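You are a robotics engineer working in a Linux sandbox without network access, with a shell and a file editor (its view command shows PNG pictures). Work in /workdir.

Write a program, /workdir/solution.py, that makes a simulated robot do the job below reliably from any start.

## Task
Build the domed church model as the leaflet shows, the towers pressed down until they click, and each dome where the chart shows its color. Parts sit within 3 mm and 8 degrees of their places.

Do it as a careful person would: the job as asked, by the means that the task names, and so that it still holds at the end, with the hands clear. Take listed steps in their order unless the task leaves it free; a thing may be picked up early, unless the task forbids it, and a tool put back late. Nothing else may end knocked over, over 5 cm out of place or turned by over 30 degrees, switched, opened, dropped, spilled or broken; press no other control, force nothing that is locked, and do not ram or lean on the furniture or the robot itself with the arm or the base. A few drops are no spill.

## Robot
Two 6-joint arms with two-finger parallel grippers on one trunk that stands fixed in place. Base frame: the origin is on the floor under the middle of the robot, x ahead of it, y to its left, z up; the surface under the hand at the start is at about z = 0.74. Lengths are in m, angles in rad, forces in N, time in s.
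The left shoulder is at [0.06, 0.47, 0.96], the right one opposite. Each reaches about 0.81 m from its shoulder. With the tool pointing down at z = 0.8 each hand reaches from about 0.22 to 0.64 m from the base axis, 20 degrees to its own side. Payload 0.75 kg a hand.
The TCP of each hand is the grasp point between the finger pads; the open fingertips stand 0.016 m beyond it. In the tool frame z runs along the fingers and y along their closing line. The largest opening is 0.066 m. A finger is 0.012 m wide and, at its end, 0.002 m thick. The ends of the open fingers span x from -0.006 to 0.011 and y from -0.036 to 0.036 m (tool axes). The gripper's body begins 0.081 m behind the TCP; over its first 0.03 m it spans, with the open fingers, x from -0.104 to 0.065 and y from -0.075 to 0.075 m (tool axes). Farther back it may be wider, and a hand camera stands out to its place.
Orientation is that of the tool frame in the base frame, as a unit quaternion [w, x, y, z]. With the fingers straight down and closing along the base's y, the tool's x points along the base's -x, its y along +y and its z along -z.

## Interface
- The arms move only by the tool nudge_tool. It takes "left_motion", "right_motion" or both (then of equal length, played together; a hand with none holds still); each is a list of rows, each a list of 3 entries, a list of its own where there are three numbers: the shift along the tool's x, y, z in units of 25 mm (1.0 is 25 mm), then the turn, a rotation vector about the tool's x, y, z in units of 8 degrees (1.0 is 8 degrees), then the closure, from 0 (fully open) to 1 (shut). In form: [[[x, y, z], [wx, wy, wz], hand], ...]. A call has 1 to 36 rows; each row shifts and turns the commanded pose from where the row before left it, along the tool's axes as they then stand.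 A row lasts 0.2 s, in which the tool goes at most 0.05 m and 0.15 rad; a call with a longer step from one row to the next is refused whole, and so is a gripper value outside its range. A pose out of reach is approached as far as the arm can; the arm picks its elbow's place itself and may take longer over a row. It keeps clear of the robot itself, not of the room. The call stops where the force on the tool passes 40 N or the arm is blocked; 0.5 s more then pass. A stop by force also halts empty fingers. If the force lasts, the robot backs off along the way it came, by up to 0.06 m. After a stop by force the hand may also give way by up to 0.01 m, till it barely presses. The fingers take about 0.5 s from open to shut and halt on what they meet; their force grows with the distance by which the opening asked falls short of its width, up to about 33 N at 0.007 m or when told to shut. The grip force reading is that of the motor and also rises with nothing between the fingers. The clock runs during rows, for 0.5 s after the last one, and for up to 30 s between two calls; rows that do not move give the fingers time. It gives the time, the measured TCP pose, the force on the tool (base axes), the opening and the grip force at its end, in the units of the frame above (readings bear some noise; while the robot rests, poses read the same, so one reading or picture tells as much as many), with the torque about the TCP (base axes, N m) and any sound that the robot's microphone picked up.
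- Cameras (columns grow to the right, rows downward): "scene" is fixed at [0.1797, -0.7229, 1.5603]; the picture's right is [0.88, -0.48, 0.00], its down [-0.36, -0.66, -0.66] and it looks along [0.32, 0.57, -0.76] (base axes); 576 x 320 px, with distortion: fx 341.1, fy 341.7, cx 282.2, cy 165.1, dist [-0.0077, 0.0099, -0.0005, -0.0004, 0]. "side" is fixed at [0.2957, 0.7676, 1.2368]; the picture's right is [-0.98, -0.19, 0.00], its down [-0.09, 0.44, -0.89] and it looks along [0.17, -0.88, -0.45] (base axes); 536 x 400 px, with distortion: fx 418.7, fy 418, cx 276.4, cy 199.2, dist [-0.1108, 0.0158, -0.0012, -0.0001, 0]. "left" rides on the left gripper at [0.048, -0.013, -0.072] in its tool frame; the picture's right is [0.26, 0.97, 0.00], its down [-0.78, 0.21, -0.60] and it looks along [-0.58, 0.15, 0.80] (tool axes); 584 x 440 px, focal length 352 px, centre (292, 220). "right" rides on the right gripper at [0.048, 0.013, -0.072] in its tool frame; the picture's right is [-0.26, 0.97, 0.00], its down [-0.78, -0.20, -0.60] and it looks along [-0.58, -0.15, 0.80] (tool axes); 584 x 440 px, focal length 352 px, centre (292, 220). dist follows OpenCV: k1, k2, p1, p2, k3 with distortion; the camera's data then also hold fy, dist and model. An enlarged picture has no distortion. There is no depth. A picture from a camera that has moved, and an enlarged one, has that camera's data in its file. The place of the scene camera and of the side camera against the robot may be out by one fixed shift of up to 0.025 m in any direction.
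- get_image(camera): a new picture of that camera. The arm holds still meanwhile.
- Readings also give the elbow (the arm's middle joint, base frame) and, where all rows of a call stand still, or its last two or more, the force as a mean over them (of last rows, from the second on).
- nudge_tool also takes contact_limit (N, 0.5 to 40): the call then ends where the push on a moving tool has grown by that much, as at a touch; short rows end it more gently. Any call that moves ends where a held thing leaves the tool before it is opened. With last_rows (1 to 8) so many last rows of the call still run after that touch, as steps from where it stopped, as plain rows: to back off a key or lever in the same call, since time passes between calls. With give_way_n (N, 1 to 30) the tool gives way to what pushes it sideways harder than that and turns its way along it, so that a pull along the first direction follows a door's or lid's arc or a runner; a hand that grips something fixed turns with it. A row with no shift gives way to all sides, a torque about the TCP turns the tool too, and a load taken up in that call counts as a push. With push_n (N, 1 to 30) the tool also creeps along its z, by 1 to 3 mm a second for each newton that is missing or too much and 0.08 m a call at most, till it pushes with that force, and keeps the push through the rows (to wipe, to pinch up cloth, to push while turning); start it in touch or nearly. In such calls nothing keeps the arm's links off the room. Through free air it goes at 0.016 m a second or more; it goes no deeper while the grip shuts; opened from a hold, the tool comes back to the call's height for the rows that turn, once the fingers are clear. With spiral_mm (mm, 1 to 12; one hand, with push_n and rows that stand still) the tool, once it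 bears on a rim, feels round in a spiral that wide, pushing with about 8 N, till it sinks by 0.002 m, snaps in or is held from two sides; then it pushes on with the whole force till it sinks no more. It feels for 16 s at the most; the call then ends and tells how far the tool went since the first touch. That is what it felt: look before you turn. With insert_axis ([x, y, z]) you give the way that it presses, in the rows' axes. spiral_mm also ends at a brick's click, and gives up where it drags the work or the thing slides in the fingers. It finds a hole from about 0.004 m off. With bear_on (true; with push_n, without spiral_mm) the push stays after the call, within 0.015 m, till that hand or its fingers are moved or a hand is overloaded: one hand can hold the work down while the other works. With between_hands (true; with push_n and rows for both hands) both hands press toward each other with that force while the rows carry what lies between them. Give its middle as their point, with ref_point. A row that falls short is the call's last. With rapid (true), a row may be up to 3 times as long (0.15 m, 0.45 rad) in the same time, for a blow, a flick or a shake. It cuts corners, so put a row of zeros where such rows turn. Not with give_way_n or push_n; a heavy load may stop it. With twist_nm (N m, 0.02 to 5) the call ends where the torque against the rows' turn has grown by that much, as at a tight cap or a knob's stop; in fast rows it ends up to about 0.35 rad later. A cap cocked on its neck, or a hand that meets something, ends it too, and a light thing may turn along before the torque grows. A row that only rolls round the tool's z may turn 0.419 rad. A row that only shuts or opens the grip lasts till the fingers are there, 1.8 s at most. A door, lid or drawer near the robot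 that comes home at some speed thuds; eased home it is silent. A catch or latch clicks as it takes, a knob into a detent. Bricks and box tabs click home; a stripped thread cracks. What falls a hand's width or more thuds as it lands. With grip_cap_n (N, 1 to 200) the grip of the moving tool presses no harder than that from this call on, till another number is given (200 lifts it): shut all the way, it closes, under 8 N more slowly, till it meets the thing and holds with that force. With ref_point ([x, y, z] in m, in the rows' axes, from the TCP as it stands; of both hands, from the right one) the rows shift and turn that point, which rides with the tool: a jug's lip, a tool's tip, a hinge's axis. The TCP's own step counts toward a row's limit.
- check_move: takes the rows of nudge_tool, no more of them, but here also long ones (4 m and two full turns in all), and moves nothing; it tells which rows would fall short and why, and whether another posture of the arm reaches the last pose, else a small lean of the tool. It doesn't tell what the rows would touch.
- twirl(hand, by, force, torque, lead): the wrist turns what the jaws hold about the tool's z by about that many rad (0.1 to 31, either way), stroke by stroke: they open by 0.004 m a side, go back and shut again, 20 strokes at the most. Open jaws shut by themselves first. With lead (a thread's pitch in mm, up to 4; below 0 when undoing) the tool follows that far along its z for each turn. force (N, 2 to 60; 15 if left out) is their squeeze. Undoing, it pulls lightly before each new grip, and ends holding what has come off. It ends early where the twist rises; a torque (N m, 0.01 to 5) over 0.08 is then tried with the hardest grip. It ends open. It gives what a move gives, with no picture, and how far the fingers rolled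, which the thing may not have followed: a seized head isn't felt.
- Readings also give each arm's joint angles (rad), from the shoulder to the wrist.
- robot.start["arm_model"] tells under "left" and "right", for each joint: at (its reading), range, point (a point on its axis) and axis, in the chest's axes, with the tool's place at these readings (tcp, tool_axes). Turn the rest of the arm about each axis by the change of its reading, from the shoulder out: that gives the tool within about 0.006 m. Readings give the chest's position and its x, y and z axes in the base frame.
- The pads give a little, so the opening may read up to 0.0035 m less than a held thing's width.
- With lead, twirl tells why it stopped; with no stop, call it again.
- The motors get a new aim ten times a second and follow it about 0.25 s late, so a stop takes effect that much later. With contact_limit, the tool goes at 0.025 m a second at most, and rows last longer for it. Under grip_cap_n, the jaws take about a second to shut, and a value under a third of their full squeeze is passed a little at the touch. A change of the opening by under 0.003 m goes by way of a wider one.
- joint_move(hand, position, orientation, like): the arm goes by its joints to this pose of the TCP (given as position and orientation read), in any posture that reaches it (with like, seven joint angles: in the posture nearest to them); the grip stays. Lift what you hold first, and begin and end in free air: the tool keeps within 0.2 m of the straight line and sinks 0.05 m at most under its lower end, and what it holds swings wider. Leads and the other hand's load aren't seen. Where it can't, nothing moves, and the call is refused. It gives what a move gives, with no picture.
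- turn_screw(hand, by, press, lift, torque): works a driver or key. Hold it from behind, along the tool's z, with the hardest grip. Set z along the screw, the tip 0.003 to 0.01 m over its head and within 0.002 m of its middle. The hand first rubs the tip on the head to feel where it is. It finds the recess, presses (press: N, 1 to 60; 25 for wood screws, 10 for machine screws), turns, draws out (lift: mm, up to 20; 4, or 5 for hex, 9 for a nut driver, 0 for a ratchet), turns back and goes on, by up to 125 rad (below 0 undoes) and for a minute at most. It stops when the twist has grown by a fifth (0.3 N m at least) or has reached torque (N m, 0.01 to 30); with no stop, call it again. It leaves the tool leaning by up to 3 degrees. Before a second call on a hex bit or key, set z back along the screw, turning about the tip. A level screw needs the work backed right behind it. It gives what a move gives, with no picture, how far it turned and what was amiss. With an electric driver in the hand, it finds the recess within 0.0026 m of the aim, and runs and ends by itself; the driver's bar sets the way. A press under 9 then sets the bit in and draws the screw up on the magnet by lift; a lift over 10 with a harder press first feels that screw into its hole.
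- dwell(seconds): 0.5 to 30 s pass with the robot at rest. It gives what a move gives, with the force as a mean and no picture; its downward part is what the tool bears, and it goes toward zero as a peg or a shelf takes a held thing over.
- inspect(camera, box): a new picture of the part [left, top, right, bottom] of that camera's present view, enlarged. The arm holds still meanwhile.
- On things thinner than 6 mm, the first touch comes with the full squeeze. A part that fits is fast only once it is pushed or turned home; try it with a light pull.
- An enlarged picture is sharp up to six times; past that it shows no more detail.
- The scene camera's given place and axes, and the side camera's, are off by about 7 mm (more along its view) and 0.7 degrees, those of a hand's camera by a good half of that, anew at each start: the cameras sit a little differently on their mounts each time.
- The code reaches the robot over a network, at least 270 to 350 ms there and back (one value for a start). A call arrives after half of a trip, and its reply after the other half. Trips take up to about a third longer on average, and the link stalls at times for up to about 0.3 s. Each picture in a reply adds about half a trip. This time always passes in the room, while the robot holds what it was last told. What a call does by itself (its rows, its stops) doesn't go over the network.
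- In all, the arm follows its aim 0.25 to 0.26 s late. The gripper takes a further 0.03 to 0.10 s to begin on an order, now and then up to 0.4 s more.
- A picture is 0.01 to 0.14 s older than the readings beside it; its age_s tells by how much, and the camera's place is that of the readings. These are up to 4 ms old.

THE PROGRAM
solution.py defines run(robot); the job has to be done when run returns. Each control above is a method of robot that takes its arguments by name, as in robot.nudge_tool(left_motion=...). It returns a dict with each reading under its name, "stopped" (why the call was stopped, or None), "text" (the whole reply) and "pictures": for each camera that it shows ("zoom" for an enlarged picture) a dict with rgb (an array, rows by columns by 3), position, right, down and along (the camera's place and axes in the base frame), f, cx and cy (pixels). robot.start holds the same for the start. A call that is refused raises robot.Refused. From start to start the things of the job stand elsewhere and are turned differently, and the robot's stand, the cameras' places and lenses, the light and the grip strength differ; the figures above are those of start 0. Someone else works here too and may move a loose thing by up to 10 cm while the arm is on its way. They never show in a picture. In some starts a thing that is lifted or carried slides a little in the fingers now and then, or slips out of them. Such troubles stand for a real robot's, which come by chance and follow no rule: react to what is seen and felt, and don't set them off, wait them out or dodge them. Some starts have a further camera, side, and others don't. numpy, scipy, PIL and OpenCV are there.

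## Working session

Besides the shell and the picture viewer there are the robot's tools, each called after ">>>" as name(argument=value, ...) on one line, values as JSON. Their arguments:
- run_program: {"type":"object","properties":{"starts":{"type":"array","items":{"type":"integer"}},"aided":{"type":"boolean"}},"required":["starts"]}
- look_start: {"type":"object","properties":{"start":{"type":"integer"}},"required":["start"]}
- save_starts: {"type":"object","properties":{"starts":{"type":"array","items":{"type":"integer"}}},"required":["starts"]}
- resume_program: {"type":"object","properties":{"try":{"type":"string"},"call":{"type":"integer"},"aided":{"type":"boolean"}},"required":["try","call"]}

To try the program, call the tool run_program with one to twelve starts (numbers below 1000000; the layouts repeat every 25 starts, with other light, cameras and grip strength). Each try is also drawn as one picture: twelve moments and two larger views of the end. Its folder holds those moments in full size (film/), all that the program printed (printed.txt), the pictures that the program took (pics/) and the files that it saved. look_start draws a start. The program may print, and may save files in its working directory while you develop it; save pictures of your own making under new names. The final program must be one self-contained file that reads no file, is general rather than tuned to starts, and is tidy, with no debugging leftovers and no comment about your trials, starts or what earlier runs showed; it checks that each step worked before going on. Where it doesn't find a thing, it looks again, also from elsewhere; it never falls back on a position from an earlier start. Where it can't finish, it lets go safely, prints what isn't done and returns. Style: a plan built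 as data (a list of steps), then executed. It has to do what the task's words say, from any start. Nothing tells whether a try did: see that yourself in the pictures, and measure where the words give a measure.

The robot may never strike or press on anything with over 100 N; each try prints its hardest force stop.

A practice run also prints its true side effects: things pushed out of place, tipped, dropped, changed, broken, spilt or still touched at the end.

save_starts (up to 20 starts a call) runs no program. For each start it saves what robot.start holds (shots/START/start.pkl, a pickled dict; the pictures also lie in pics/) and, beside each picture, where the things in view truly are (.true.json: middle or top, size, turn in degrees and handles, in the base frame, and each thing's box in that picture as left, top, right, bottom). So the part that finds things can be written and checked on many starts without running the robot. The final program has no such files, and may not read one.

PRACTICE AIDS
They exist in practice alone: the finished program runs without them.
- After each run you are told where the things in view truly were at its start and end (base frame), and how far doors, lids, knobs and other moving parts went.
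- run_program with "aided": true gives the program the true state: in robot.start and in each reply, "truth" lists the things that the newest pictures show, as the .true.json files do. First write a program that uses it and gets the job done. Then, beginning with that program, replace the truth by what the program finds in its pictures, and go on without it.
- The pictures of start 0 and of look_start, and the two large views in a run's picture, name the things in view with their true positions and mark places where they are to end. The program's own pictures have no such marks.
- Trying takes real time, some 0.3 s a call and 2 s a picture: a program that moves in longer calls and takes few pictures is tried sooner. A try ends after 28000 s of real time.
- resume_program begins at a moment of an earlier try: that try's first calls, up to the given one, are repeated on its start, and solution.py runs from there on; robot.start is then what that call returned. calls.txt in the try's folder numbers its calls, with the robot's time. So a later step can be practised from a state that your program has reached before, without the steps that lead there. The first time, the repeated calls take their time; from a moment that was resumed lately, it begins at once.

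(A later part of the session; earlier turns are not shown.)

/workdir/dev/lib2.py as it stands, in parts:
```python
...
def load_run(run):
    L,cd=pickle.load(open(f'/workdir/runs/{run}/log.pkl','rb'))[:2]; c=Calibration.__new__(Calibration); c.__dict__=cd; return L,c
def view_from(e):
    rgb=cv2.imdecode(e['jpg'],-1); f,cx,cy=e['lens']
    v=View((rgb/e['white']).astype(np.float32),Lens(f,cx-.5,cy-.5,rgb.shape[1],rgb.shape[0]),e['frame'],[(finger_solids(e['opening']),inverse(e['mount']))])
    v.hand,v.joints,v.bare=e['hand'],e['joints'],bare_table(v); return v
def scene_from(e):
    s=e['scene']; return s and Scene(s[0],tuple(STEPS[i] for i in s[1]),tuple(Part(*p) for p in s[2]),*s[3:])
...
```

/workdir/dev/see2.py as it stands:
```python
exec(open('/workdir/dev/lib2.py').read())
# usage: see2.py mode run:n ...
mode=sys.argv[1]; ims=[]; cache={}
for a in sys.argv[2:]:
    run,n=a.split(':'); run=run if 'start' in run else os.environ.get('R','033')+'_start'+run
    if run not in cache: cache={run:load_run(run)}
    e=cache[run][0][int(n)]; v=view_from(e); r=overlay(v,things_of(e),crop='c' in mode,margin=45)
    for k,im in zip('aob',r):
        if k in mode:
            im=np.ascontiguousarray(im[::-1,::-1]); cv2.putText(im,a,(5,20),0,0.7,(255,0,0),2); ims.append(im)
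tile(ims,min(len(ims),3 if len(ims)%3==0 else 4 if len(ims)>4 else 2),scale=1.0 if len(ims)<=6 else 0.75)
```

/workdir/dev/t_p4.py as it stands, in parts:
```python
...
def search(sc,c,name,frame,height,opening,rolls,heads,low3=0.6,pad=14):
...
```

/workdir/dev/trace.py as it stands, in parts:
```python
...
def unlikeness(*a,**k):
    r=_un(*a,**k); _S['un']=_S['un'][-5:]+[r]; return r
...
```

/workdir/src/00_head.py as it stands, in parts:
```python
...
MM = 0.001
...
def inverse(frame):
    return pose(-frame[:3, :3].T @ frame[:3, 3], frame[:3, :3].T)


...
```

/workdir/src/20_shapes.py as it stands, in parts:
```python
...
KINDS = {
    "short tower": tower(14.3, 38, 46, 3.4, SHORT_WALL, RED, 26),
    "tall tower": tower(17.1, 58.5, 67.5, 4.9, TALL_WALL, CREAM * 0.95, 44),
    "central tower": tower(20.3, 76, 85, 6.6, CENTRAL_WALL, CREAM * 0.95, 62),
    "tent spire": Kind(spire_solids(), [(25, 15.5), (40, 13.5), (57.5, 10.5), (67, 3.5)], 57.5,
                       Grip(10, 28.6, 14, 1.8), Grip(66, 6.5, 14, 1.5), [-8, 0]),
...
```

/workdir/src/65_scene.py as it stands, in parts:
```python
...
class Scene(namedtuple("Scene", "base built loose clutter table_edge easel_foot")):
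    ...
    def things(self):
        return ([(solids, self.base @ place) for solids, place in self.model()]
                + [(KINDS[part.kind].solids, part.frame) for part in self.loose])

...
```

View /workdir/pics/m.png

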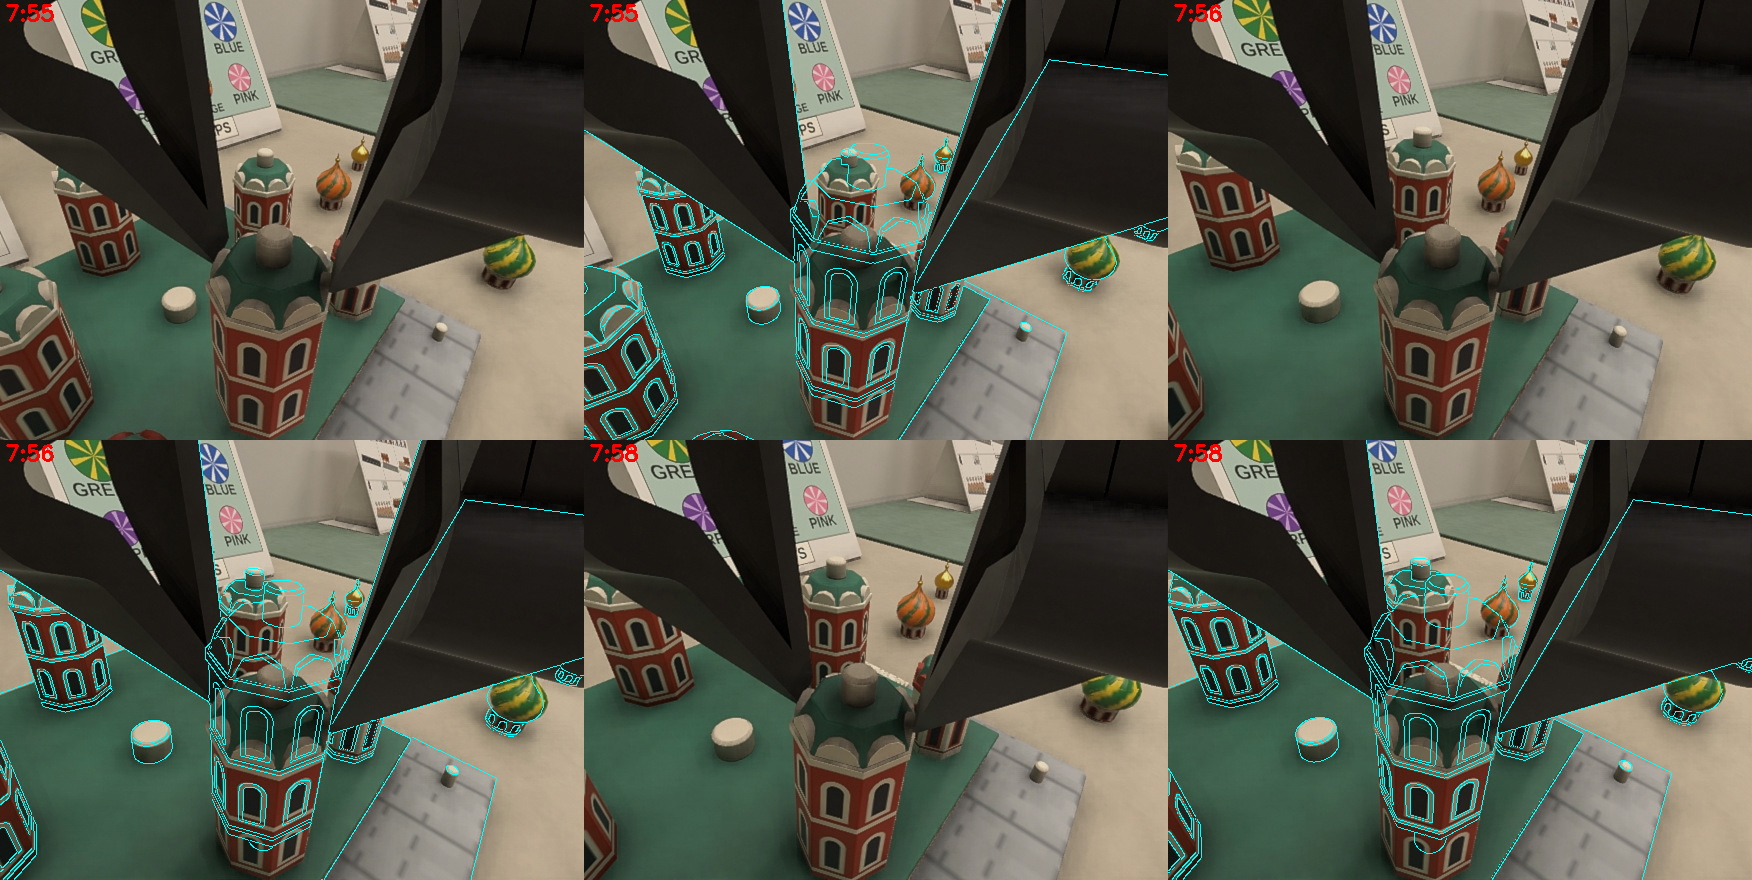

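```bash
cd /workdir; cat > dev/t_l1.py <<'E'
exec(open('/workdir/dev/lib2.py').read())
import collections
cls=lambda k:'small' if k.split()[0] in('pink','purple','teal','yellow') else 'large' if k.split()[0] in('red','blue','green','orange') else k.split()[0]
out=[]
for run in sys.argv[1:]:
    L,c=load_run(run)
    sc={}
    for l in open(f'/workdir/runs/{run}/trace.txt'):
        m=re.search(r'#(\d+) load.* s(\S+) w',l)
        if m: sc[int(m[1])]=float(m[2])
    for e in L:
        for call in e['calls']:
            if call[0]=='load':
                v=view_from(e); kind=KINDS[call[1][0]]
                fr=v.frame@inverse(e['mount'])@call[2]
                u=unlikeness(v,kind,fr,scene_from(e).things())
                out.append((run,e['n'],call[1][0],sc.get(e['n'],-1),u,e['opening']/MM))
D=collections.defaultdict(list)
for o in out: D[cls(o[2])].append(o)
for k,l in D.items():
    s=np.array([o[3] for o in l]); u=np.array([o[4] for o in l])
    print(k,len(l),'s',np.percentile(s,[0,2,10,50]).round(2),'u',np.percentile(u,[50,90,98,100]).round(2))
    for o in sorted(l,key=lambda o:-o[4])[:4]: print('    U',o[0][:3],o[0][9:],o[1],o[2],'s%.2f u%.2f w%.1f'%o[3:])
    for o in sorted(l,key=lambda o:o[3])[:3]: print('    S',o[0][:3],o[0][9:],o[1],o[2],'s%.2f u%.2f w%.1f'%o[3:])
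E
time python dev/t_l1.py $(cd runs; ls -d 039_start* 037_start*)
```

```text
short 218 s [0.   0.21 0.25 0.32] u [0.28 0.43 0.46 1.04]
    U 037 12 56 short tower s0.00 u1.04 w5.7
    U 037 12 75 short tower s0.28 u0.54 w27.6
    U 039 15 19 short tower s0.27 u0.50 w27.6
    U 037 12 19 short tower s0.29 u0.48 w27.7
    S 037 12 56 short tower s0.00 u1.04 w5.7
    S 039 14 40 short tower s0.20 u0.41 w27.5
    S 037 18 44 short tower s0.21 u0.31 w27.6
tall 241 s [0.08 0.11 0.31 0.41] u [0.24 0.43 0.62 0.84]
    U 037 10 51 tall tower s0.29 u0.84 w33.4
    U 039 7 66 tall tower s0.11 u0.78 w33.4
    U 037 12 83 tall tower s0.30 u0.66 w33.7
    U 037 21 68 tall tower s0.33 u0.63 w33.5
    S 039 7 61 tall tower s0.08 u0.45 w33.3
    S 039 7 56 tall tower s0.09 u0.41 w33.3
    S 039 7 55 tall tower s0.10 u0.37 w33.3
central 55 s [0.26 0.28 0.31 0.38] u [0.27 0.46 0.55 0.62]
    U 037 12 109 central tower s0.36 u0.62 w40.3
    U 037 20 79 central tower s0.31 u0.55 w40.1
    U 039 3 66 central tower s0.37 u0.52 w40.0
    U 039 11 63 central tower s0.38 u0.49 w40.5
    S 037 18 79 central tower s0.26 u0.28 w40.1
    S 037 18 80 central tower s0.28 u0.29 w40.1
    S 037 20 82 central tower s0.28 u0.26 w39.8
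small 218 s [0.07 0.15 0.22 0.4 ] u [0.29 0.5  0.7  0.81]
    U 037 4 81 pink dome s0.42 u0.81 w26.8
    U 037 4 82 pink dome s0.43 u0.80 w26.8
    U 037 18 109 teal dome s0.07 u0.76 w27.1
    U 037 9 108 teal dome s0.26 u0.75 w27.1
    S 037 18 109 teal dome s0.07 u0.76 w27.1
    S 037 18 108 teal dome s0.09 u0.56 w27.1
    S 039 6 89 pink dome s0.13 u0.13 w27.3
large 287 s [0.04 0.13 0.19 0.33] u [0.32 0.42 0.46 0.54]
    U 037 18 153 blue dome s0.23 u0.54 w34.7
    U 039 15 211 green dome s0.23 u0.52 w34.8
    U 037 18 152 blue dome s0.25 u0.51 w34.7
    U 039 15 210 green dome s0.28 u0.48 w34.8
    S 039 8 137 orange dome s0.04 u0.29 w35.1
    S 037 13 130 orange dome s0.12 u0.21 w34.6
    S 039 11 160 orange dome s0.12 u0.19 w35.1
tent 42 s [0.21 0.21 0.21 0.32] u [0.37 0.55 0.61 0.62]
    U 039 14 135 tent spire s0.26 u0.62 w27.9
    U 039 14 134 tent spire s0.24 u0.60 w27.9
    U 039 15 226 tent spire s0.21 u0.58 w27.5
    U 037 10 138 tent spire s0.21 u0.55 w27.9
    S 037 10 136 tent spire s0.21 u0.54 w27.9
    S 037 10 137 tent spire s0.21 u0.55 w27.9
    S 037 10 138 tent spire s0.21 u0.55 w27.9
gold 37 s [0.25 0.28 0.34 0.43] u [0.33 0.4  0.43 0.43]
    U 039 15 234 gold dome s0.41 u0.43 w21.2
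    U 039 15 233 gold dome s0.44 u0.43 w21.2
    U 039 2 154 gold dome s0.51 u0.41 w20.9
    U 039 2 153 gold dome s0.53 u0.40 w20.9
    S 039 6 122 gold dome s0.25 u0.24 w21.1
    S 039 6 121 gold dome s0.29 u0.28 w21.1
    S 039 11 171 gold dome s0.31 u0.39 w21.2
tree 57 s [0.29 0.29 0.33 0.39] u [0.16 0.26 0.32 0.35]
    U 037 10 149 tree s0.39 u0.35 w30.9
    U 039 15 239 tree s0.36 u0.32 w29.8
    U 039 15 238 tree s0.40 u0.31 w29.8
    U 037 10 150 tree s0.29 u0.30 w30.9
    S 037 0 158 tree s0.29 u0.17 w29.7
    S 037 10 150 tree s0.29 u0.30 w30.9
    S 037 9 198 tree s0.31 u0.12 w31.4
real	0m23.664s
user	0m22.879s
sys	0m0.879s
```

```bash
cd /workdir; python dev/see2.py aoc 039_start8:137 037_start18:108 037_start18:109 039_start6:89; grep -A8 "#136" runs/039_start8/trace.txt | cut -c1-160 | head -24;  grep -A5 "#108" runs/037_start18/trace.txt | cut -c1-160
```

```text
2172   #136 part (0.1 -0.1 1.0|-0.1 -0.3 0.0) s0.21 u0.25
2180     descend n7 land r-1.7 t-0.2 | end r-1.7 t-0.2 z1.0 | free 1.3 F1.0
2183     w35.1
2186 MOUNT orange dome [473. -75. 842.]
2198     w35.1
2198   #137 load [0. 0. 0.] tilt [0. 0. 0.] s0.04 w35.1
2198 TROUBLE the orange dome cannot be made out in the fingers #137 scores [0.23, 0.21, 0.04] u [0.25] tool [469. -81. 924.] w35.1
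Setback: the orange dome cannot be made out in the fingers
2201 SET DOWN [ 307. -140.] 
1881   #108 load [-0.4 -0.6 -0.9] tilt [0.8 0.6 0. ] s0.09 w27.1
1881   #108 site (-0.5 -2.0 0.8|0.2 -0.1 -0.1) s0.48 n900
1886   #109 load [0. 0. 0.] tilt [0. 0. 0.] s0.07 w27.1
1886 TROUBLE the teal dome cannot be made out in the fingers #109 scores [0.09, 0.48, 0.07] u [0.12999999523162842] tool [418. -92. 877.] w27.1
Setback: the teal dome cannot be made out in the fingers
1889 SET DOWN [ 320. -140.] 
1896   #110 load [ 0.8  0.6 -2. ] tilt [-0.9 -1.3 -0. ] s0.25 w27.1
```

View /workdir/pics/m.png

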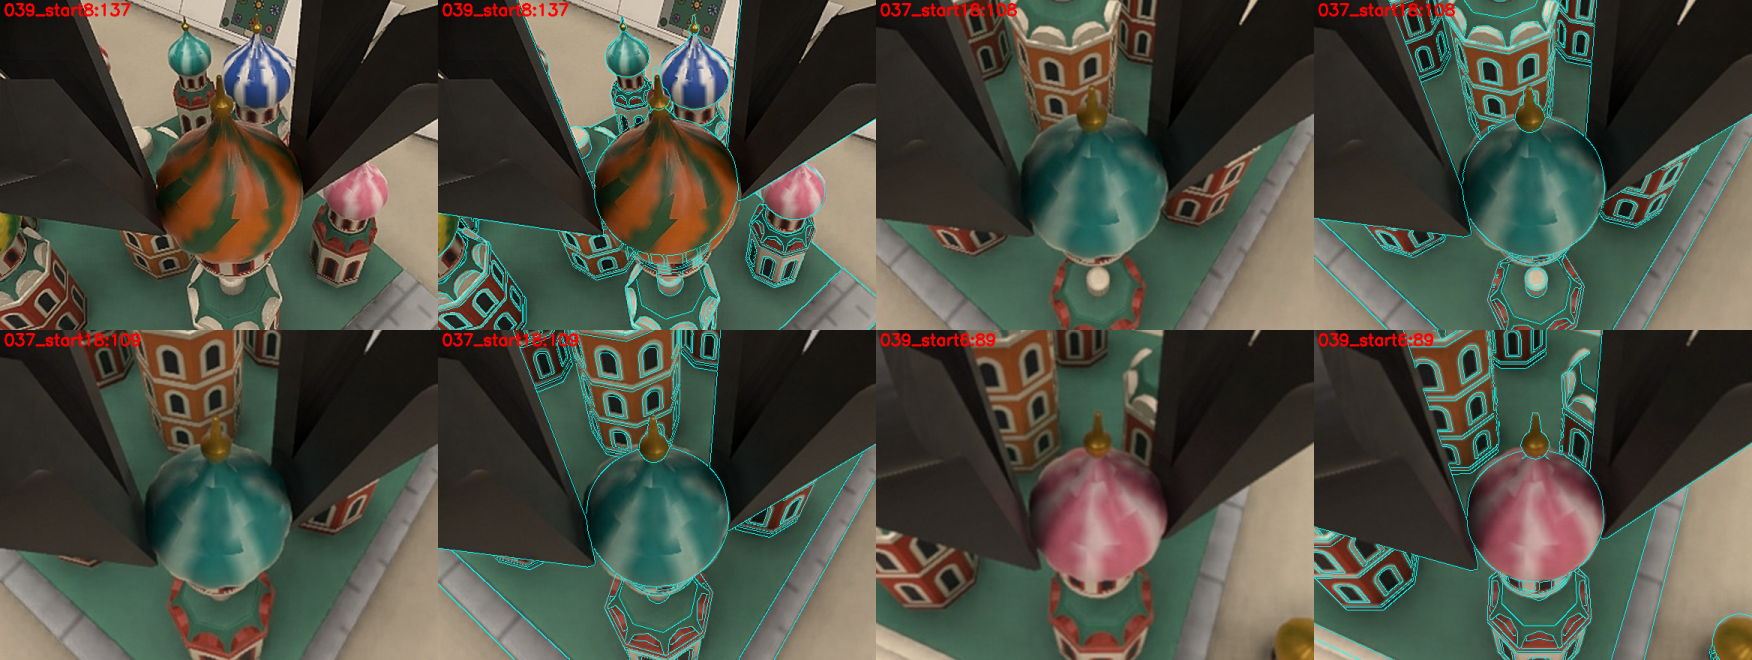

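```bash
cd /workdir; for f in runs/03[3-9]_start*/trace.txt; do grep -B3 "TROUBLE.*not held" $f | cut -c1-170 | sed "s|^|$(echo $f | cut -c6-17) |"; done | grep -v descend | grep -v " part (" | head -80
```

```text
033_start11/  500 TROUBLE the tall tower is not held as it should be #38 scores [0.43, 0.42, 0.41] u [0.18000000715255737] tool [ 621. -125.  833.] w8.7
033_start5/t 1258 TROUBLE the tall tower is not held as it should be #97 scores [0.5, 0.49, 0.51] u [0.14000000059604645] tool [ 588. -203.  829.] w8.9
033_start5/t --
033_start5/t 1434 TROUBLE the tall tower is not held as it should be #117 scores [0.48, 0.48, 0.48] u [0.14000000059604645] tool [310. -33. 833.] w8.9
039_start11/ 1051     w40.2
039_start11/ 1053 TROUBLE the central tower is not held as it should be #65 scores [0.37, 0.37, 0.35] u [0.30000001192092896] tool [296.  11. 846.] w13.3
```

```bash
cd /workdir; python - <<'E'
import re,glob
for f in sorted(glob.glob('runs/03[3-9]_start*/trace.txt')):
    cur=''
    for l in open(f):
        if 'PICK' in l: cur=l.strip()[:60]
        m=re.search(r'#(\d+) load \[(.*?)\] tilt \[(.*?)\] s(\S+) w(\S+)',l)
        if m:
            v=[float(x) for x in m[2].split()]; t=[float(x) for x in m[3].split()]
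            if max(map(abs,v))>2.5 or max(map(abs,t))>5: print(f[5:17],cur[:32],l.strip()[:90])
        if 'HEARD' in l and 'pop' not in l: print(f[5:17],cur[:32],l.strip())
E
```

```text
033_start1/t 698 PICK tall tower  [484.  80.] 733   #65 load [-0.8 -0.1 -2.8] tilt [-0.2 -0.2 -0. ] s0.31 w33.5
033_start1/t 1326 PICK teal dome  [509. 185.] 1374   #103 load [-0.  -0.1 -4.2] tilt [-0.7 -1.  -0. ] s0.24 w27.1
033_start1/t 1480 PICK purple dome  [ 484. -3 1526   #112 load [ 1.   0.2 -2.7] tilt [ 0.1 -0.5 -0. ] s0.27 w27.1
033_start1/t 1800 PICK red dome  [301.  46.]  1859   #130 load [ 1.9  0.2 -3.4] tilt [-0.1 -0.4  0. ] s0.33 w34.5
033_start1/t 2067 PICK blue dome  [342. -16.] 2125   #146 load [ 0.6  0.4 -3.3] tilt [ 0.1 -1.1 -0. ] s0.19 w35.1
033_start1/t 2315 PICK gold dome  [ 437. -457 2361   #161 load [ 0.4  0.2 -2.9] tilt [ 0.1 -0.9 -0. ] s0.32 w21.4
033_start10/ 737 PICK tall tower  [502. 182.] 798   #56 load [-2.  -0.1 -3.4] tilt [ 0.1 -0.5 -0. ] s0.32 w33.5
033_start10/ 1349 PICK yellow dome  [ 697. -2 1406   #90 load [-3.1  0.2 -2. ] tilt [-0.2 -0.3  0.1] s0.45 w27.1
033_start10/ 2030 PICK blue dome  [348.  27.] 2079   #128 load [-1.5  0.2 -3.9] tilt [ 0.3 -1.1 -0. ] s0.19 w34.9
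033_start11/ 219 PICK short tower  [ 317. -46 269   #24 load [ 2.7  0.1 -0.5] tilt [0.1 0.6 0. ] s0.35 w27.6
033_start11/ 1436 PICK teal dome  [354. 151.] 1488   #101 load [ 4.3 -0.2 -1.6] tilt [-0.4  0.5 -0. ] s0.26 w27.3
033_start11/ 2038 PICK pink dome  [256. -11.] 2080   #156 load [ 1.3  0.3 -4.6] tilt [ 0.9 -5.   0. ] s0.25 w27.0
033_start11/ 2819 PICK red dome  [443. 110.]  2874   #241 load [-0.1 -0.6  5.8] tilt [ 0.4 -0.5 -0. ] s0.23 w35.0
033_start11/ 2891 PICK red dome  [256.  30.]  2951   #245 load [ 4.  -0.1  6.3] tilt [-0.2 -1.5  0.1] s0.28 w35.0
033_start11/ 4017 PICK gold dome  [ 474. -258 4068   #338 load [ 0.5  0.1 -2.8] tilt [ 0.4 -0.7 -0.1] s0.36 w21.2
033_start11/ 4107 PICK tree  [393. 279.] left 4154   #343 load [ 2.8 -0.7 -2.4] tilt [-0.2 -3.5  0. ] s0.29 w30.5
033_start2/t 2056 PICK yellow dome  [ 673. -3 2109   #159 load [-0.2  0.2 -2.8] tilt [ 0.1 -0.9 -0. ] s0.35 w27.1
033_start2/t 3064 PICK red dome  [309. -67.]  3134   #236 load [-1.8 -1.3  4.6] tilt [ 0.2  3.8 -0. ] s0.23 w34.5
033_start3/t 1904 PICK teal dome  [634. -43.] 2030     HEARD thud
033_start3/t 2969 PICK teal dome  [ 441. -151 3020   #272 load [-0.5  0.2 -2.1] tilt [  7.5 -13.3   1.4] s0.25 w27.2
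033_start3/t 3996 PICK red dome  [ 316. -138. 4042   #343 load [ 0.7  0.3 -2.8] tilt [ 0.4 -1.9 -0. ] s0.16 w34.5
033_start3/t 4639 PICK gold dome  [ 696. -436 4675   #384 load [ 1.3  0.2 -3.7] tilt [-0.4 -0.4  0.1] s0.45 w21.0
033_start5/t 404 PICK short tower  [ 325. -12 517   #45 load [ 1.  -0.   3.3] tilt [ 0.3 -2.4 -0.2] s0.40 w27.7
033_start5/t 1756 PICK yellow dome  [ 656. -3 1812   #148 load [ 2.7  0.2 -0.5] tilt [ 0.2 -0.2 -0. ] s0.42 w27.0
033_start6/t 489 PICK tall tower  [ 661. -292 523   #42 load [-1.2  0.  -2.9] tilt [-0.   0.1  0. ] s0.40 w33.6
033_start6/t 575 PICK tall tower  [433.  35.] 612   #48 load [-0.8  0.  -3.2] tilt [ 0.2  0.1 -0.1] s0.41 w33.4
033_start6/t 1130 PICK teal dome  [256. -13.] 1204   #83 load [ 1.4  0.3 -2.6] tilt [ 0.  -1.1 -0. ] s0.36 w27.0
033_start6/t 1255 PICK purple dome  [ 267. -2 1299   #89 load [ 0.4  0.1 -3.6] tilt [ 0.8 -1.5 -0. ] s0.28 w27.2
033_start6/t 1334 PICK pink dome  [277.  42.] 1386   #94 load [-0.7  0.5 -5.3] tilt [-0.1 -1.5 -0. ] s0.31 w27.2
033_start6/t 1618 PICK red dome  [ 293. -120. 1660   #120 load [ 2.7  0.1 -2.6] tilt [0. 0. 0.] s0.19 w35.0
033_start6/t 1933 PICK green dome  [287. -66. 1974   #147 load [ 2.4  0.2 -3.1] tilt [ 0.4 -0.9 -0. ] s0.27 w34.8
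033_start6/t 2010 PICK blue dome  [531.  38.] 2066   #152 load [-2.6 -0.3 -3. ] tilt [ 0.  -0.9 -0. ] s0.36 w34.8
033_start6/t 2488 PICK orange dome  [ 639. -4 2547   #195 load [ 2.5  0.1 -3.2] tilt [-0.1  0.8  0. ] s0.29 w34.7
033_start6/t 2930 PICK orange dome  [286. -68 2968   #237 load [ 0.3  0.2 -3.4] tilt [ 0.2 -0.5 -0. ] s0.22 w34.7
033_start7/t 322 PICK short tower  [ 527. -25 361   #29 load [0.3 0.1 3.2] tilt [-0.1  0.2  0. ] s0.36 w27.5
033_start7/t 747 PICK tall tower  [584. 359.] 792   #55 load [ 3.1 -0.2  3.7] tilt [ 0.6  0.8 -0.2] s0.39 w33.3
033_start7/t 1369 PICK pink dome  [337.  80.] 1521   #103 load [-0.4  0.   0.3] tilt [  0.1 -10.1  -0.1] s0.48 w26.9
033_start7/t 2003 PICK blue dome  [625.  -4.] 2059   #141 load [ 1.2 -0.2  1. ] tilt [ 0.  -7.2  0.3] s0.31 w34.9
033_start8/t 1556 PICK yellow dome  [309.  52 1612   #100 load [ 0.8 -0.3 -3. ] tilt [-0.5 -0.4 -0. ] s0.23 w27.0
033_start8/t 1644 PICK purple dome  [ 662. -2 1703   #105 load [-0.8  0.1 -3.7] tilt [-0.6 -0.5  0.2] s0.42 w26.8
033_start8/t 1890 PICK blue dome  [308.  88.] 1955   #118 load [-1.4  0.   3.9] tilt [-0.4 -0.3  0.2] s0.36 w34.6
036_start13/ 91 PICK blue dome  [632. -27.] r 159   #18 load [ 2.4 -0.3 -8. ] tilt [-0.2  2.7  0.2] s0.22 w1.1
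036_start20/ 87 PICK short tower  [ 582. -433 166   #18 load [-0.9  0.  -1.2] tilt [ 0.2 -5.8 -0.3] s0.24 w27.6
036_start20/ 559 PICK pink dome LYING [307. - 619   #46 load [ 2.2  0.  -5. ] tilt [-0.1 -5.5  0.2] s0.33 w26.9
036_start9/t 284 PICK tree  [394. 317.] left  355   #24 load [ 2.5 -0.7 -1.8] tilt [  4.2 -13.3  -1. ] s0.33 w30.6
036_start9/t 400 PICK short tower  [ 294. -11 459     HEARD thud
036_start9/t 462 PICK red dome  [430. 467.] l 540     HEARD thud, thud
037_start0/t 1448 PICK purple dome  [ 550. -3 1513   #88 load [ 0.3  0.2 -2.8] tilt [ 0.6 -1.3  0. ] s0.30 w26.7
037_start0/t 1548 PICK pink dome  [ 292. -129 1605   #94 load [ 0.9  0.5 -2.8] tilt [ 0.1 -1.3 -0. ] s0.30 w27.2
037_start0/t 1639 PICK green dome  [ 643. -10 1685   #99 load [ 2.7 -0.1 -1.8] tilt [-0.5 -1.7  0.3] s0.41 w3.1
037_start0/t 2457 PICK gold dome  [ 636. -270 2513   #152 load [ 0.4  0.3 -3.6] tilt [-0.1 -0.4  0. ] s0.46 w20.9
037_start0/t 2545 PICK tree  [371. 169.] left 2597   #157 load [ 2.6 -0.2  2.3] tilt [-0.9  2.   0.1] s0.36 w29.7
037_start10/ 1334 PICK central tower  [302. - 1401   #81 load [-1.2  0.1 -2.6] tilt [-0.1  0.   0. ] s0.35 w40.2
037_start10/ 2250 PICK blue dome  [347.  28.] 2309   #126 load [ 0.8  0.2 -3.8] tilt [ 0.4 -1.5  0. ] s0.19 w34.9
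037_start10/ 2340 PICK orange dome  [306. -66 2390   #131 load [ 1.3  0.7 -3.4] tilt [ 0.1 -2.2 -0. ] s0.20 w34.8
037_start12/ 1823 PICK central tower  [299.   1887   #112 load [-1.8  0.  -3. ] tilt [ 0.1 -0.1 -0. ] s0.38 w40.1
037_start12/ 2122 PICK teal dome  [506. 194.] 2182   #125 load [ 0.2 -0.1 -3.4] tilt [-0.5 -0.9 -0. ] s0.25 w27.0
037_start12/ 2203 PICK teal dome  [300.  19.] 2294   #129 load [ 0.2  0.2 -3.6] tilt [-0.1 -1.1 -0. ] s0.27 w27.0
037_start12/ 2671 PICK pink dome  [300.  19.] 2742   #158 load [ 0.6  0.2 -3.6] tilt [ 0.5 -1.8 -0. ] s0.18 w26.8
037_start12/ 2776 PICK red dome  [520. 304.]  2832   #163 load [-2.4 -0.8  3.4] tilt [3. 2. 0.] s0.14 w34.9
037_start12/ 3281 PICK blue dome  [301.  20.] 3355   #187 load [-0.1  0.4 -2.7] tilt [-0.5 -0.7 -0. ] s0.22 w34.5
037_start12/ 3390 PICK orange dome  [ 599. -4 3442   #192 load [ 1.4  0.2 -4. ] tilt [ 0.8 -1.4  0. ] s0.17 w34.9
037_start13/ 471 PICK blue dome  [632. -27.]  524   #38 load [ 3.1 -0.7 -0.5] tilt [-1.   5.4  1. ] s0.33 w3.0
037_start13/ 965 PICK tall tower  [300. 200.] 1046   #62 load [-2.7  0.1 -2. ] tilt [ 0.2 -0.5 -0.2] s0.38 w33.3
037_start13/ 1608 PICK teal dome  [302. 125.] 1656   #89 load [-2.   0.2 -3.5] tilt [-0.2 -0.   0.1] s0.50 w27.1
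037_start13/ 1688 PICK purple dome  [299. -94 1741   #94 load [ 0.7  0.1 -3.2] tilt [ 0.5 -1.2 -0. ] s0.39 w26.8
037_start13/ 1771 PICK pink dome  [315. -13.] 1842   #101 load [-0.3  0.5 -5.1] tilt [ 0.2 -1.8 -0. ] s0.30 w26.9
037_start13/ 2248 PICK blue dome  [299.  49.] 2302   #124 load [-1.   0.2 -3.3] tilt [ 0.2 -0.3 -0. ] s0.21 w34.6
037_start13/ 2629 PICK tree  [392. 104.] left 2694   #146 load [-0.1 -0.2 -2.8] tilt [ 0.7 -2.  -0.1] s0.45 w29.8
037_start18/ 2568 PICK red dome  [299.  22.]  2637   #157 load [ 2.7  0.2 -3.1] tilt [-0.2 -1.6  0. ] s0.17 w34.8
037_start18/ 2751 PICK tree  [320. 279.] left 2834   #167 load [ 2.7 -0.9 -1.7] tilt [ 3.6 -6.1 -1.3] s0.36 w30.3
037_start18/ 2989 PICK tree  [ 301. -112.] le 3069   #187 load [ 2.7 -0.8 -1.1] tilt [ 3.6 -6.7 -1.2] s0.33 w30.0
037_start20/ 266 PICK short tower  [307.  49. 342   #25 load [-1.3  0.  -1.4] tilt [ 0.2 -5.2 -0.3] s0.27 w27.4
037_start20/ 3696 PICK red dome  [575.  74.]  3763   #203 load [ 1.8 -0.3 -3.5] tilt [-0.7  0.1  0.3] s0.26 w34.8
037_start21/ 2000 PICK teal dome  [587. 296.] 2063   #110 load [ 1.  -0.2 -4.7] tilt [-0.5 -0.3 -0. ] s0.29 w26.8
037_start21/ 2512 PICK pink dome  [303.   8.] 2573   #145 load [ 1.6  0.4 -3.1] tilt [ 0.6 -1.4  0. ] s0.18 w27.2
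037_start21/ 2760 PICK red dome  [304.  49.]  2830   #158 load [ 2.6  0.3 -1.6] tilt [ 0.4 -0.7 -0.2] s0.38 w34.6
037_start21/ 3038 PICK orange dome  [ 615. -4 3094   #172 load [ 0.5  0.3 -3.8] tilt [ 0.2 -1.7 -0. ] s0.17 w34.7
037_start24/ 615 PICK tall tower  [ 678. -211 661   #42 load [2.8 0.  3.6] tilt [ 0.3  1.  -0.2] s0.50 w33.2
037_start4/t 1539 PICK purple dome  [304.  53 1626   #91 load [ 1.1 -0.5 -3.6] tilt [-0.4 -1.5  0. ] s0.29 w27.1
037_start4/t 2536 PICK blue dome  [681. 216.] 2591   #142 load [-1.1 -0.3 -5.6] tilt [ 0.2 -1.3 -0.2] s0.33 w34.6
037_start4/t 3183 PICK tree  [339. 334.] left 3238   #174 load [ 1.5 -0.4 -2.7] tilt [ 0.9 -3.2 -0.2] s0.37 w30.0
037_start9/t 1793 PICK pink dome  [351.  54.] 1851   #97 load [-0.5 -0.4 -3. ] tilt [-1.5 -1.8  0.3] s0.26 w27.0
037_start9/t 2467 PICK blue dome  [315. 148.] 2615   #134 load [ 0.2  0.  -0.4] tilt [ 0.4  5.7 -0.2] s0.35 w34.7
037_start9/t 2886 PICK red dome  [301.   8.]  2950   #148 load [ 1.6  0.3 -2.9] tilt [-0.  -1.1  0. ] s0.35 w35.3
037_start9/t 3074 PICK tree  [395. 318.] left 3153   #158 load [ 2.5 -0.9 -3.2] tilt [  2.  -13.5   2.2] s0.32 w31.1
037_start9/t 3322 PICK tree  [301. -73.] left 3406   #178 load [ 1.5 -0.6  0.8] tilt [ 1.5 -5.9  0. ] s0.35 w30.8
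037_start9/t 3566 PICK tree  [342.  28.] left 3670   #199 load [ 1.3 -0.3 -1.7] tilt [  3.4 -15.1   1. ] s0.33 w31.4
037_start9/t 3829 PICK tree  [382. -41.] left 3905   #218 load [ 2.3 -0.6 -1.6] tilt [  3.3 -13.3   0.4] s0.32 w31.1
038_start9/t 188 PICK short tower  [382. -93. 237   #21 load [-2.8 -0.2 -1.2] tilt [-0.1 -2.   0.1] s0.33 w27.6
039_start1/t 1314 PICK teal dome  [509. 186.] 1365   #83 load [ 0.9 -0.  -3. ] tilt [-0.7 -0.5 -0. ] s0.24 w27.0
039_start1/t 1389 PICK teal dome  [301.  49.] 1454   #86 load [-0.5  0.3 -2.7] tilt [ 0.2 -1.4 -0. ] s0.43 w26.8
039_start1/t 1643 PICK pink dome  [301.  49.] 1717   #100 load [ 1.1  0.6 -4.8] tilt [ 0.9 -6.1 -0. ] s0.21 w26.9
039_start1/t 1751 PICK red dome  [622. 166.]  1810   #104 load [ 1.2 -0.1 -2.6] tilt [-0.2 -0.6  0.1] s0.36 w34.6
039_start1/t 1835 PICK red dome  [342.  59.]  1896   #107 load [ 2.7  0.3 -1.8] tilt [-0.  -1.2 -0. ] s0.41 w34.5
039_start1/t 2050 PICK blue dome  [343. -15.] 2127   #121 load [ 0.2  0.3 -3.1] tilt [ 0.  -0.4  0. ] s0.20 w35.1
039_start1/t 2158 PICK orange dome  [ 592. -3 2208   #126 load [ 0.5  0.1 -2.7] tilt [ 0.5 -0.7 -0. ] s0.19 w34.9
039_start1/t 2239 PICK tent spire  [ 676. -27 2298   #131 load [-1.9  0.2 -3.6] tilt [ 0.1 -1.3 -0. ] s0.34 w27.9
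039_start11/ 92 PICK short tower  [ 490. -440 169   #18 load [1.5 0.1 3.4] tilt [-0.  -0.7  0. ] s0.37 w27.7
039_start11/ 744 PICK tall tower  [ 393. -314 808   #53 load [-1.5  0.   3.4] tilt [-0.1  0.5  0. ] s0.36 w33.3
039_start11/ 842 PICK tall tower  [299.  10.] 891   #58 load [-0.8  0.  -2.8] tilt [-0.1 -0.2  0. ] s0.39 w33.6
039_start11/ 1005 PICK central tower  [299.   1061   #66 load [ 3.2 -0.  -2.9] tilt [-0.8  0.3  0.1] s0.42 w13.3
039_start11/ 1527 PICK teal dome  [354. 151.] 1586   #113 load [ 1.1 -0.1 -3. ] tilt [-0.4 -0.6 -0. ] s0.26 w27.3
039_start11/ 2277 PICK blue dome  [576. 133.] 2343   #151 load [ 0.4 -0.3 -2.7] tilt [-0.3 -1.4  0.1] s0.39 w35.2
039_start11/ 2364 PICK blue dome  [301. -30.] 2445   #155 load [ 0.2  0.2 -2.7] tilt [ 0.4 -0.8 -0. ] s0.15 w34.9
039_start11/ 2479 PICK orange dome  [ 303. -2 2533   #161 load [-2.   0.9  3.2] tilt [-1.9  0.4  0. ] s0.13 w35.1
039_start14/ 1293 PICK teal dome  [300.  21.] 1362   #92 load [ 1.2  0.4 -3.1] tilt [-0.  -0.7  0. ] s0.42 w27.5
039_start14/ 1488 PICK pink dome  [301.  18.] 1557   #101 load [ 1.3  0.7 -2.9] tilt [ 0.4 -2.1 -0. ] s0.23 w27.0
039_start14/ 1752 PICK red dome  [471. 271.]  1815   #116 load [ 0.  -0.9  2.8] tilt [3.5 2.8 0.1] s0.19 w34.5
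039_start14/ 1838 PICK red dome  [300.  20.]  1909   #119 load [ 3.   0.3 -1.9] tilt [-0.3 -0.1 -0. ] s0.24 w35.2
039_start14/ 2122 PICK tent spire  [ 668. -22 2178   #134 load [-2.5  0.3 -4. ] tilt [ 0.1 -1.3 -0. ] s0.24 w27.9
039_start14/ 2216 PICK gold dome  [ 572. -175 2266   #139 load [-0.2  0.4 -4.2] tilt [ 0. -1. -0.] s0.40 w21.0
039_start15/ 646 PICK tall tower  [ 525. -159 713   #45 load [1.2 0.1 4. ] tilt [ 0.3  0.4 -0. ] s0.36 w33.2
039_start15/ 2598 PICK purple dome  [431. 195 2659   #191 load [ 0.8 -0.2 -3.9] tilt [-0.8 -1.1 -0. ] s0.22 w27.1
039_start2/t 1954 PICK green dome  [ 483. -27 2008   #125 load [ 0.1  0.1 -2.8] tilt [ 0.8 -2.3 -0.1] s0.19 w34.9
039_start2/t 2039 PICK red dome  [508. 175.]  2102   #130 load [-1.2 -0.3  1.4] tilt [ 1.  -5.9 -0. ] s0.18 w34.5
039_start2/t 2131 PICK red dome  [307.   9.]  2202   #134 load [ 2.1  0.4 -3.7] tilt [-0.5 -2.   0.1] s0.23 w34.6
039_start3/t 86 PICK short tower  [555.  66.] 168   #18 load [ 0.5 -0.1  3.5] tilt [-0.8 -1.8  0.3] s0.27 w27.5
039_start3/t 196 PICK short tower  [541. 143. 244   #21 load [ 1.2 -0.2  3.1] tilt [-0.5 -0.4 -0. ] s0.24 w27.7
039_start3/t 271 PICK short tower  [303. 120. 339   #24 load [-2.2  0.2 -2.7] tilt [ 0.2 -0.3 -0.1] s0.29 w27.4
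039_start3/t 1008 PICK central tower  [415. 2 1061   #66 load [ 1.7 -0.  17. ] tilt [-0.5 -0.2 -0. ] s0.37 w40.0
039_start3/t 1174 PICK pink dome  [482.  50.] 1221   #74 load [-0.1  0.1 -2.6] tilt [-0.4 -0.4  0.2] s0.46 w27.0
039_start3/t 1845 PICK red dome  [ 315. -138. 1901   #115 load [ 1.   0.3 -2.9] tilt [ 0.2 -1.2 -0. ] s0.18 w34.4
039_start5/t 1432 PICK purple dome  [302. -31 1498   #86 load [ 0.2 -0.3 -3.1] tilt [ 0.2 -0.8 -0. ] s0.31 w26.8
039_start5/t 1607 PICK pink dome  [304. -31.] 1669   #94 load [ 0.6  0.4 -2.9] tilt [ 0.4 -1.1 -0. ] s0.32 w26.9
039_start5/t 1836 PICK green dome  [ 402. -23 1887   #106 load [ 0.9  0.3 -2.6] tilt [ 0.6 -1.  -0. ] s0.30 w34.9
039_start5/t 2330 PICK orange dome  [ 334. -2 2391   #140 load [4.5 0.2 7.6] tilt [ 3.2 -1.2 -0.8] s0.31 w34.7
039_start6/t 929 PICK central tower  [300. -3 994   #65 load [-0.7 -0.  -2.7] tilt [-0.   0.1  0. ] s0.38 w40.1
039_start6/t 1362 PICK pink dome  [277.  42.] 1412   #88 load [ 0.7  0.3 -3.7] tilt [ 0.7 -1.5 -0. ] s0.20 w27.3
039_start6/t 1523 PICK green dome  [ 455. -38 1575   #98 load [ 3.3  0.2 -2.5] tilt [ 0.4 -0.2  0. ] s0.23 w34.8
039_start6/t 1606 PICK blue dome  [530.  38.] 1671   #103 load [-2.1 -0.3 -3.3] tilt [-0.4 -1.2  0.1] s0.33 w34.9
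039_start6/t 1695 PICK blue dome  [300. -31.] 1765   #106 load [ 2.7  0.2 -1.4] tilt [0.4 0.1 0. ] s0.17 w35.0
039_start6/t 1795 PICK orange dome  [ 638. -4 1849   #111 load [ 1.9  0.7 -3.7] tilt [-0.3 -2.6 -0. ] s0.17 w34.8
039_start7/t 762 PICK tall tower  [584. 359.] 850   #57 load [ 1.4 -0.1 -3.8] tilt [-0.3 -3.6  0.1] s0.14 w33.3
039_start7/t 762 PICK tall tower  [584. 359.] 946   #64 load [ 7.3 -0.4 17.8] tilt [-0.3 -2.9  0.1] s0.11 w33.4
039_start7/t 762 PICK tall tower  [584. 359.] 981   #65 load [-2.2  0.7  5.9] tilt [ 0.  -0.9  0. ] s0.34 w33.6
039_start7/t 762 PICK tall tower  [584. 359.] 1028   #66 load [-4.7 -0.4 -0.5] tilt [ -0.2 -12.7   0.3] s0.11 w33.4
039_start7/t 1695 PICK purple dome  [ 370. -3 1782   #114 load [ 1.2  0.3 -3.2] tilt [ 0.2 -1.1 -0. ] s0.31 w27.3
039_start7/t 2380 PICK tent spire  [ 437. -28 2454   #149 load [4.3 0.1 2.4] tilt [ 0.2  0.8 -0.1] s0.27 w27.4
039_start8/t 1496 PICK yellow dome  [309.  53 1559   #103 load [ 1.3 -0.3 -3.2] tilt [-0.3 -0.6  0. ] s0.23 w27.2
039_start8/t 1591 PICK purple dome  [ 661. -2 1667   #109 load [-0.9  0.1 -3.2] tilt [-0.2 -0.8  0.1] s0.44 w26.5
039_start8/t 1815 PICK blue dome  [307.  90.] 1879   #119 load [-3.1  0.2 -0.5] tilt [-0.4 -1.2  0.2] s0.39 w34.8
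```

```bash
cd /workdir; grep -h "TROUBLE" runs/037_start0/trace.txt runs/039_start{3,5,11,15}/trace.txt | cut -c1-150; for s in 037_start0 039_start3 039_start15; do echo == $s; grep -B4 "TROUBLE" runs/$s/trace.txt | cut -c1-110 | head -24; done
```

```text
2033 TROUBLE stopped in row 16 (right hand): the held thing left the tool; the commanded pose is now th #115 scores [0.45, 0.35, 0.3] u [0.20000000298
2048 TROUBLE the tree is not where it was #123 scores [0.37, 0.4, 0.0] u [0.17000000178813934] tool [397. 136. 831.] w45.8
2205 TROUBLE stopped in row 8 (left hand): the held thing left the tool; the commanded pose is now the  #141 scores [0.39, 0.64, 0.5] u [0.10999999940
2029 TROUBLE the blue dome is not where it was #112 scores [0.38, 0.19, 0.0] u [0.30000001192092896] tool [519. 195. 844.] w49.8
1053 TROUBLE the central tower is not held as it should be #65 scores [0.37, 0.37, 0.35] u [0.30000001192092896] tool [296.  11. 846.] w13.3
1314 TROUBLE the yellow dome is not where it was #89 scores [0.38, 0.55, 0.0] u [0.07999999821186066] tool [ 590. -381.  787.] w42.3
1329 TROUBLE stopped in row 20 (left hand): the held thing left the tool; the commanded pose is now the #77 scores [0.32, 0.5, 0.36] u [0.259999990463
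1511 TROUBLE stopped in row 21 (left hand): the held thing left the tool; the commanded pose is now the #95 scores [0.12, 0.47, 0.41] u [0.21999999880
1973 TROUBLE the pink dome is not where it was #126 scores [0.37, 0.41, 0.25] u [0.7400000095367432] tool [322. 350. 788.] w42.2
2133 TROUBLE the pink dome is not where it was #145 scores [0.33, 0.25, 0.26] u [0.699999988079071] tool [321. 351. 785.] w42.8
2490 TROUBLE stopped in row 23 (left hand): the held thing left the tool; the commanded pose is now the #172 scores [0.45, 0.51, 0.27] u [0.3199999928
== 037_start0
2023     descend n6 land r-0.1 t0.7 | end r-0.1 t0.7 z2.0 | free 1.7 F0.7
2027     w34.6
2029 MOUNT blue dome [ 467. -184.  842.]
2033     RE-AIM (-39.8 -102.0 5.9|1.2 0.2 0.4)
2033 TROUBLE stopped in row 16 (right hand): the held thing left the tool; the commanded pose is now th #115 s
== 039_start3
2018     descend n16 land r0.0 t0.1 | end r0.3 t0.6 z-9.2 | free 1.0 F5.9
2020   #122 site (-0.0 0.4 -0.3|-0.0 0.0 0.0) s0.37 n900
2020   #122 mounted s0.40 u0.17 [ 0.1 -0.2 -0.3] tilt 0.2
2024 PICK tree  [396. 139.] left  lean -0/0 (-0/0) cost 0.1
2048 TROUBLE the tree is not where it was #123 scores [0.37, 0.4, 0.0] u [0.17000000178813934] tool [397. 136.
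--
2197     descend n7 land r-0.3 t-1.4 | end r-0.3 t-1.4 z1.0 | free 1.5 F1.1
2200     w30.1
2202 SET DOWN [303. -30.] 
2205     RE-AIM (-121.3 -93.5 5.0|-0.4 -0.2 -13.9)
2205 TROUBLE stopped in row 8 (left hand): the held thing left the tool; the commanded pose is now the  #141 s
== 039_start15
1317     descend n9 land r1.2 t0.3 | end r1.2 t0.3 z2.1 | free 1.7 F1.0 snap
1321     w26.8
1324 MOUNT teal dome [661.  82. 820.]
1329     RE-AIM (1.2 3.2 17.5|1.3 0.1 0.2)
1329 TROUBLE stopped in row 20 (left hand): the held thing left the tool; the commanded pose is now the #77 sc
--
1499     descend n8 land r0.6 t0.6 | end r0.6 t0.6 z2.0 | free 2.1 F1.5 snap thud
1503     w27.1
1506 MOUNT teal dome [661.  83. 820.]
1511     RE-AIM (-120.5 26.2 15.5|0.1 0.4 -0.1)
1511 TROUBLE stopped in row 21 (left hand): the held thing left the tool; the commanded pose is now the #95 sc
--
1945   #124 site (-0.2 0.4 0.2|-0.2 -0.0 0.1) s0.38 n900
1945   #124 mounted s0.37 u0.32 [ 0.5  0.8 -0.5] tilt 0.8
1948 PICK pink dome  [322. 351.] left  lean 15/0 (15/0) cost 1.1
1965   #125 part (-1.2 0.2 1.4|-0.1 -0.1 -0.0) s0.41 u0.33
1973 TROUBLE the pink dome is not where it was #126 scores [0.37, 0.41, 0.25] u [0.7400000095367432] tool [322
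--
2088 PICK pink dome  [322. 351.] left  lean 10/0 (10/0) cost 1.1
2110   #143 part (-0.8 -0.2 1.3|-0.0 -0.1 0.0) s0.33 u0.36
2118   #144 part (0.0 0.1 -0.1|0.0 -0.2 0.0) s0.25 u0.70
2127     descend n7 land r-2.6 t0.2 | end r-2.6 t0.2 z2.0 | free 2.3 F1.9
2133 TROUBLE the pink dome is not where it was #145 scores [0.33, 0.25, 0.26] u [0.699999988079071] tool [321.
--
```

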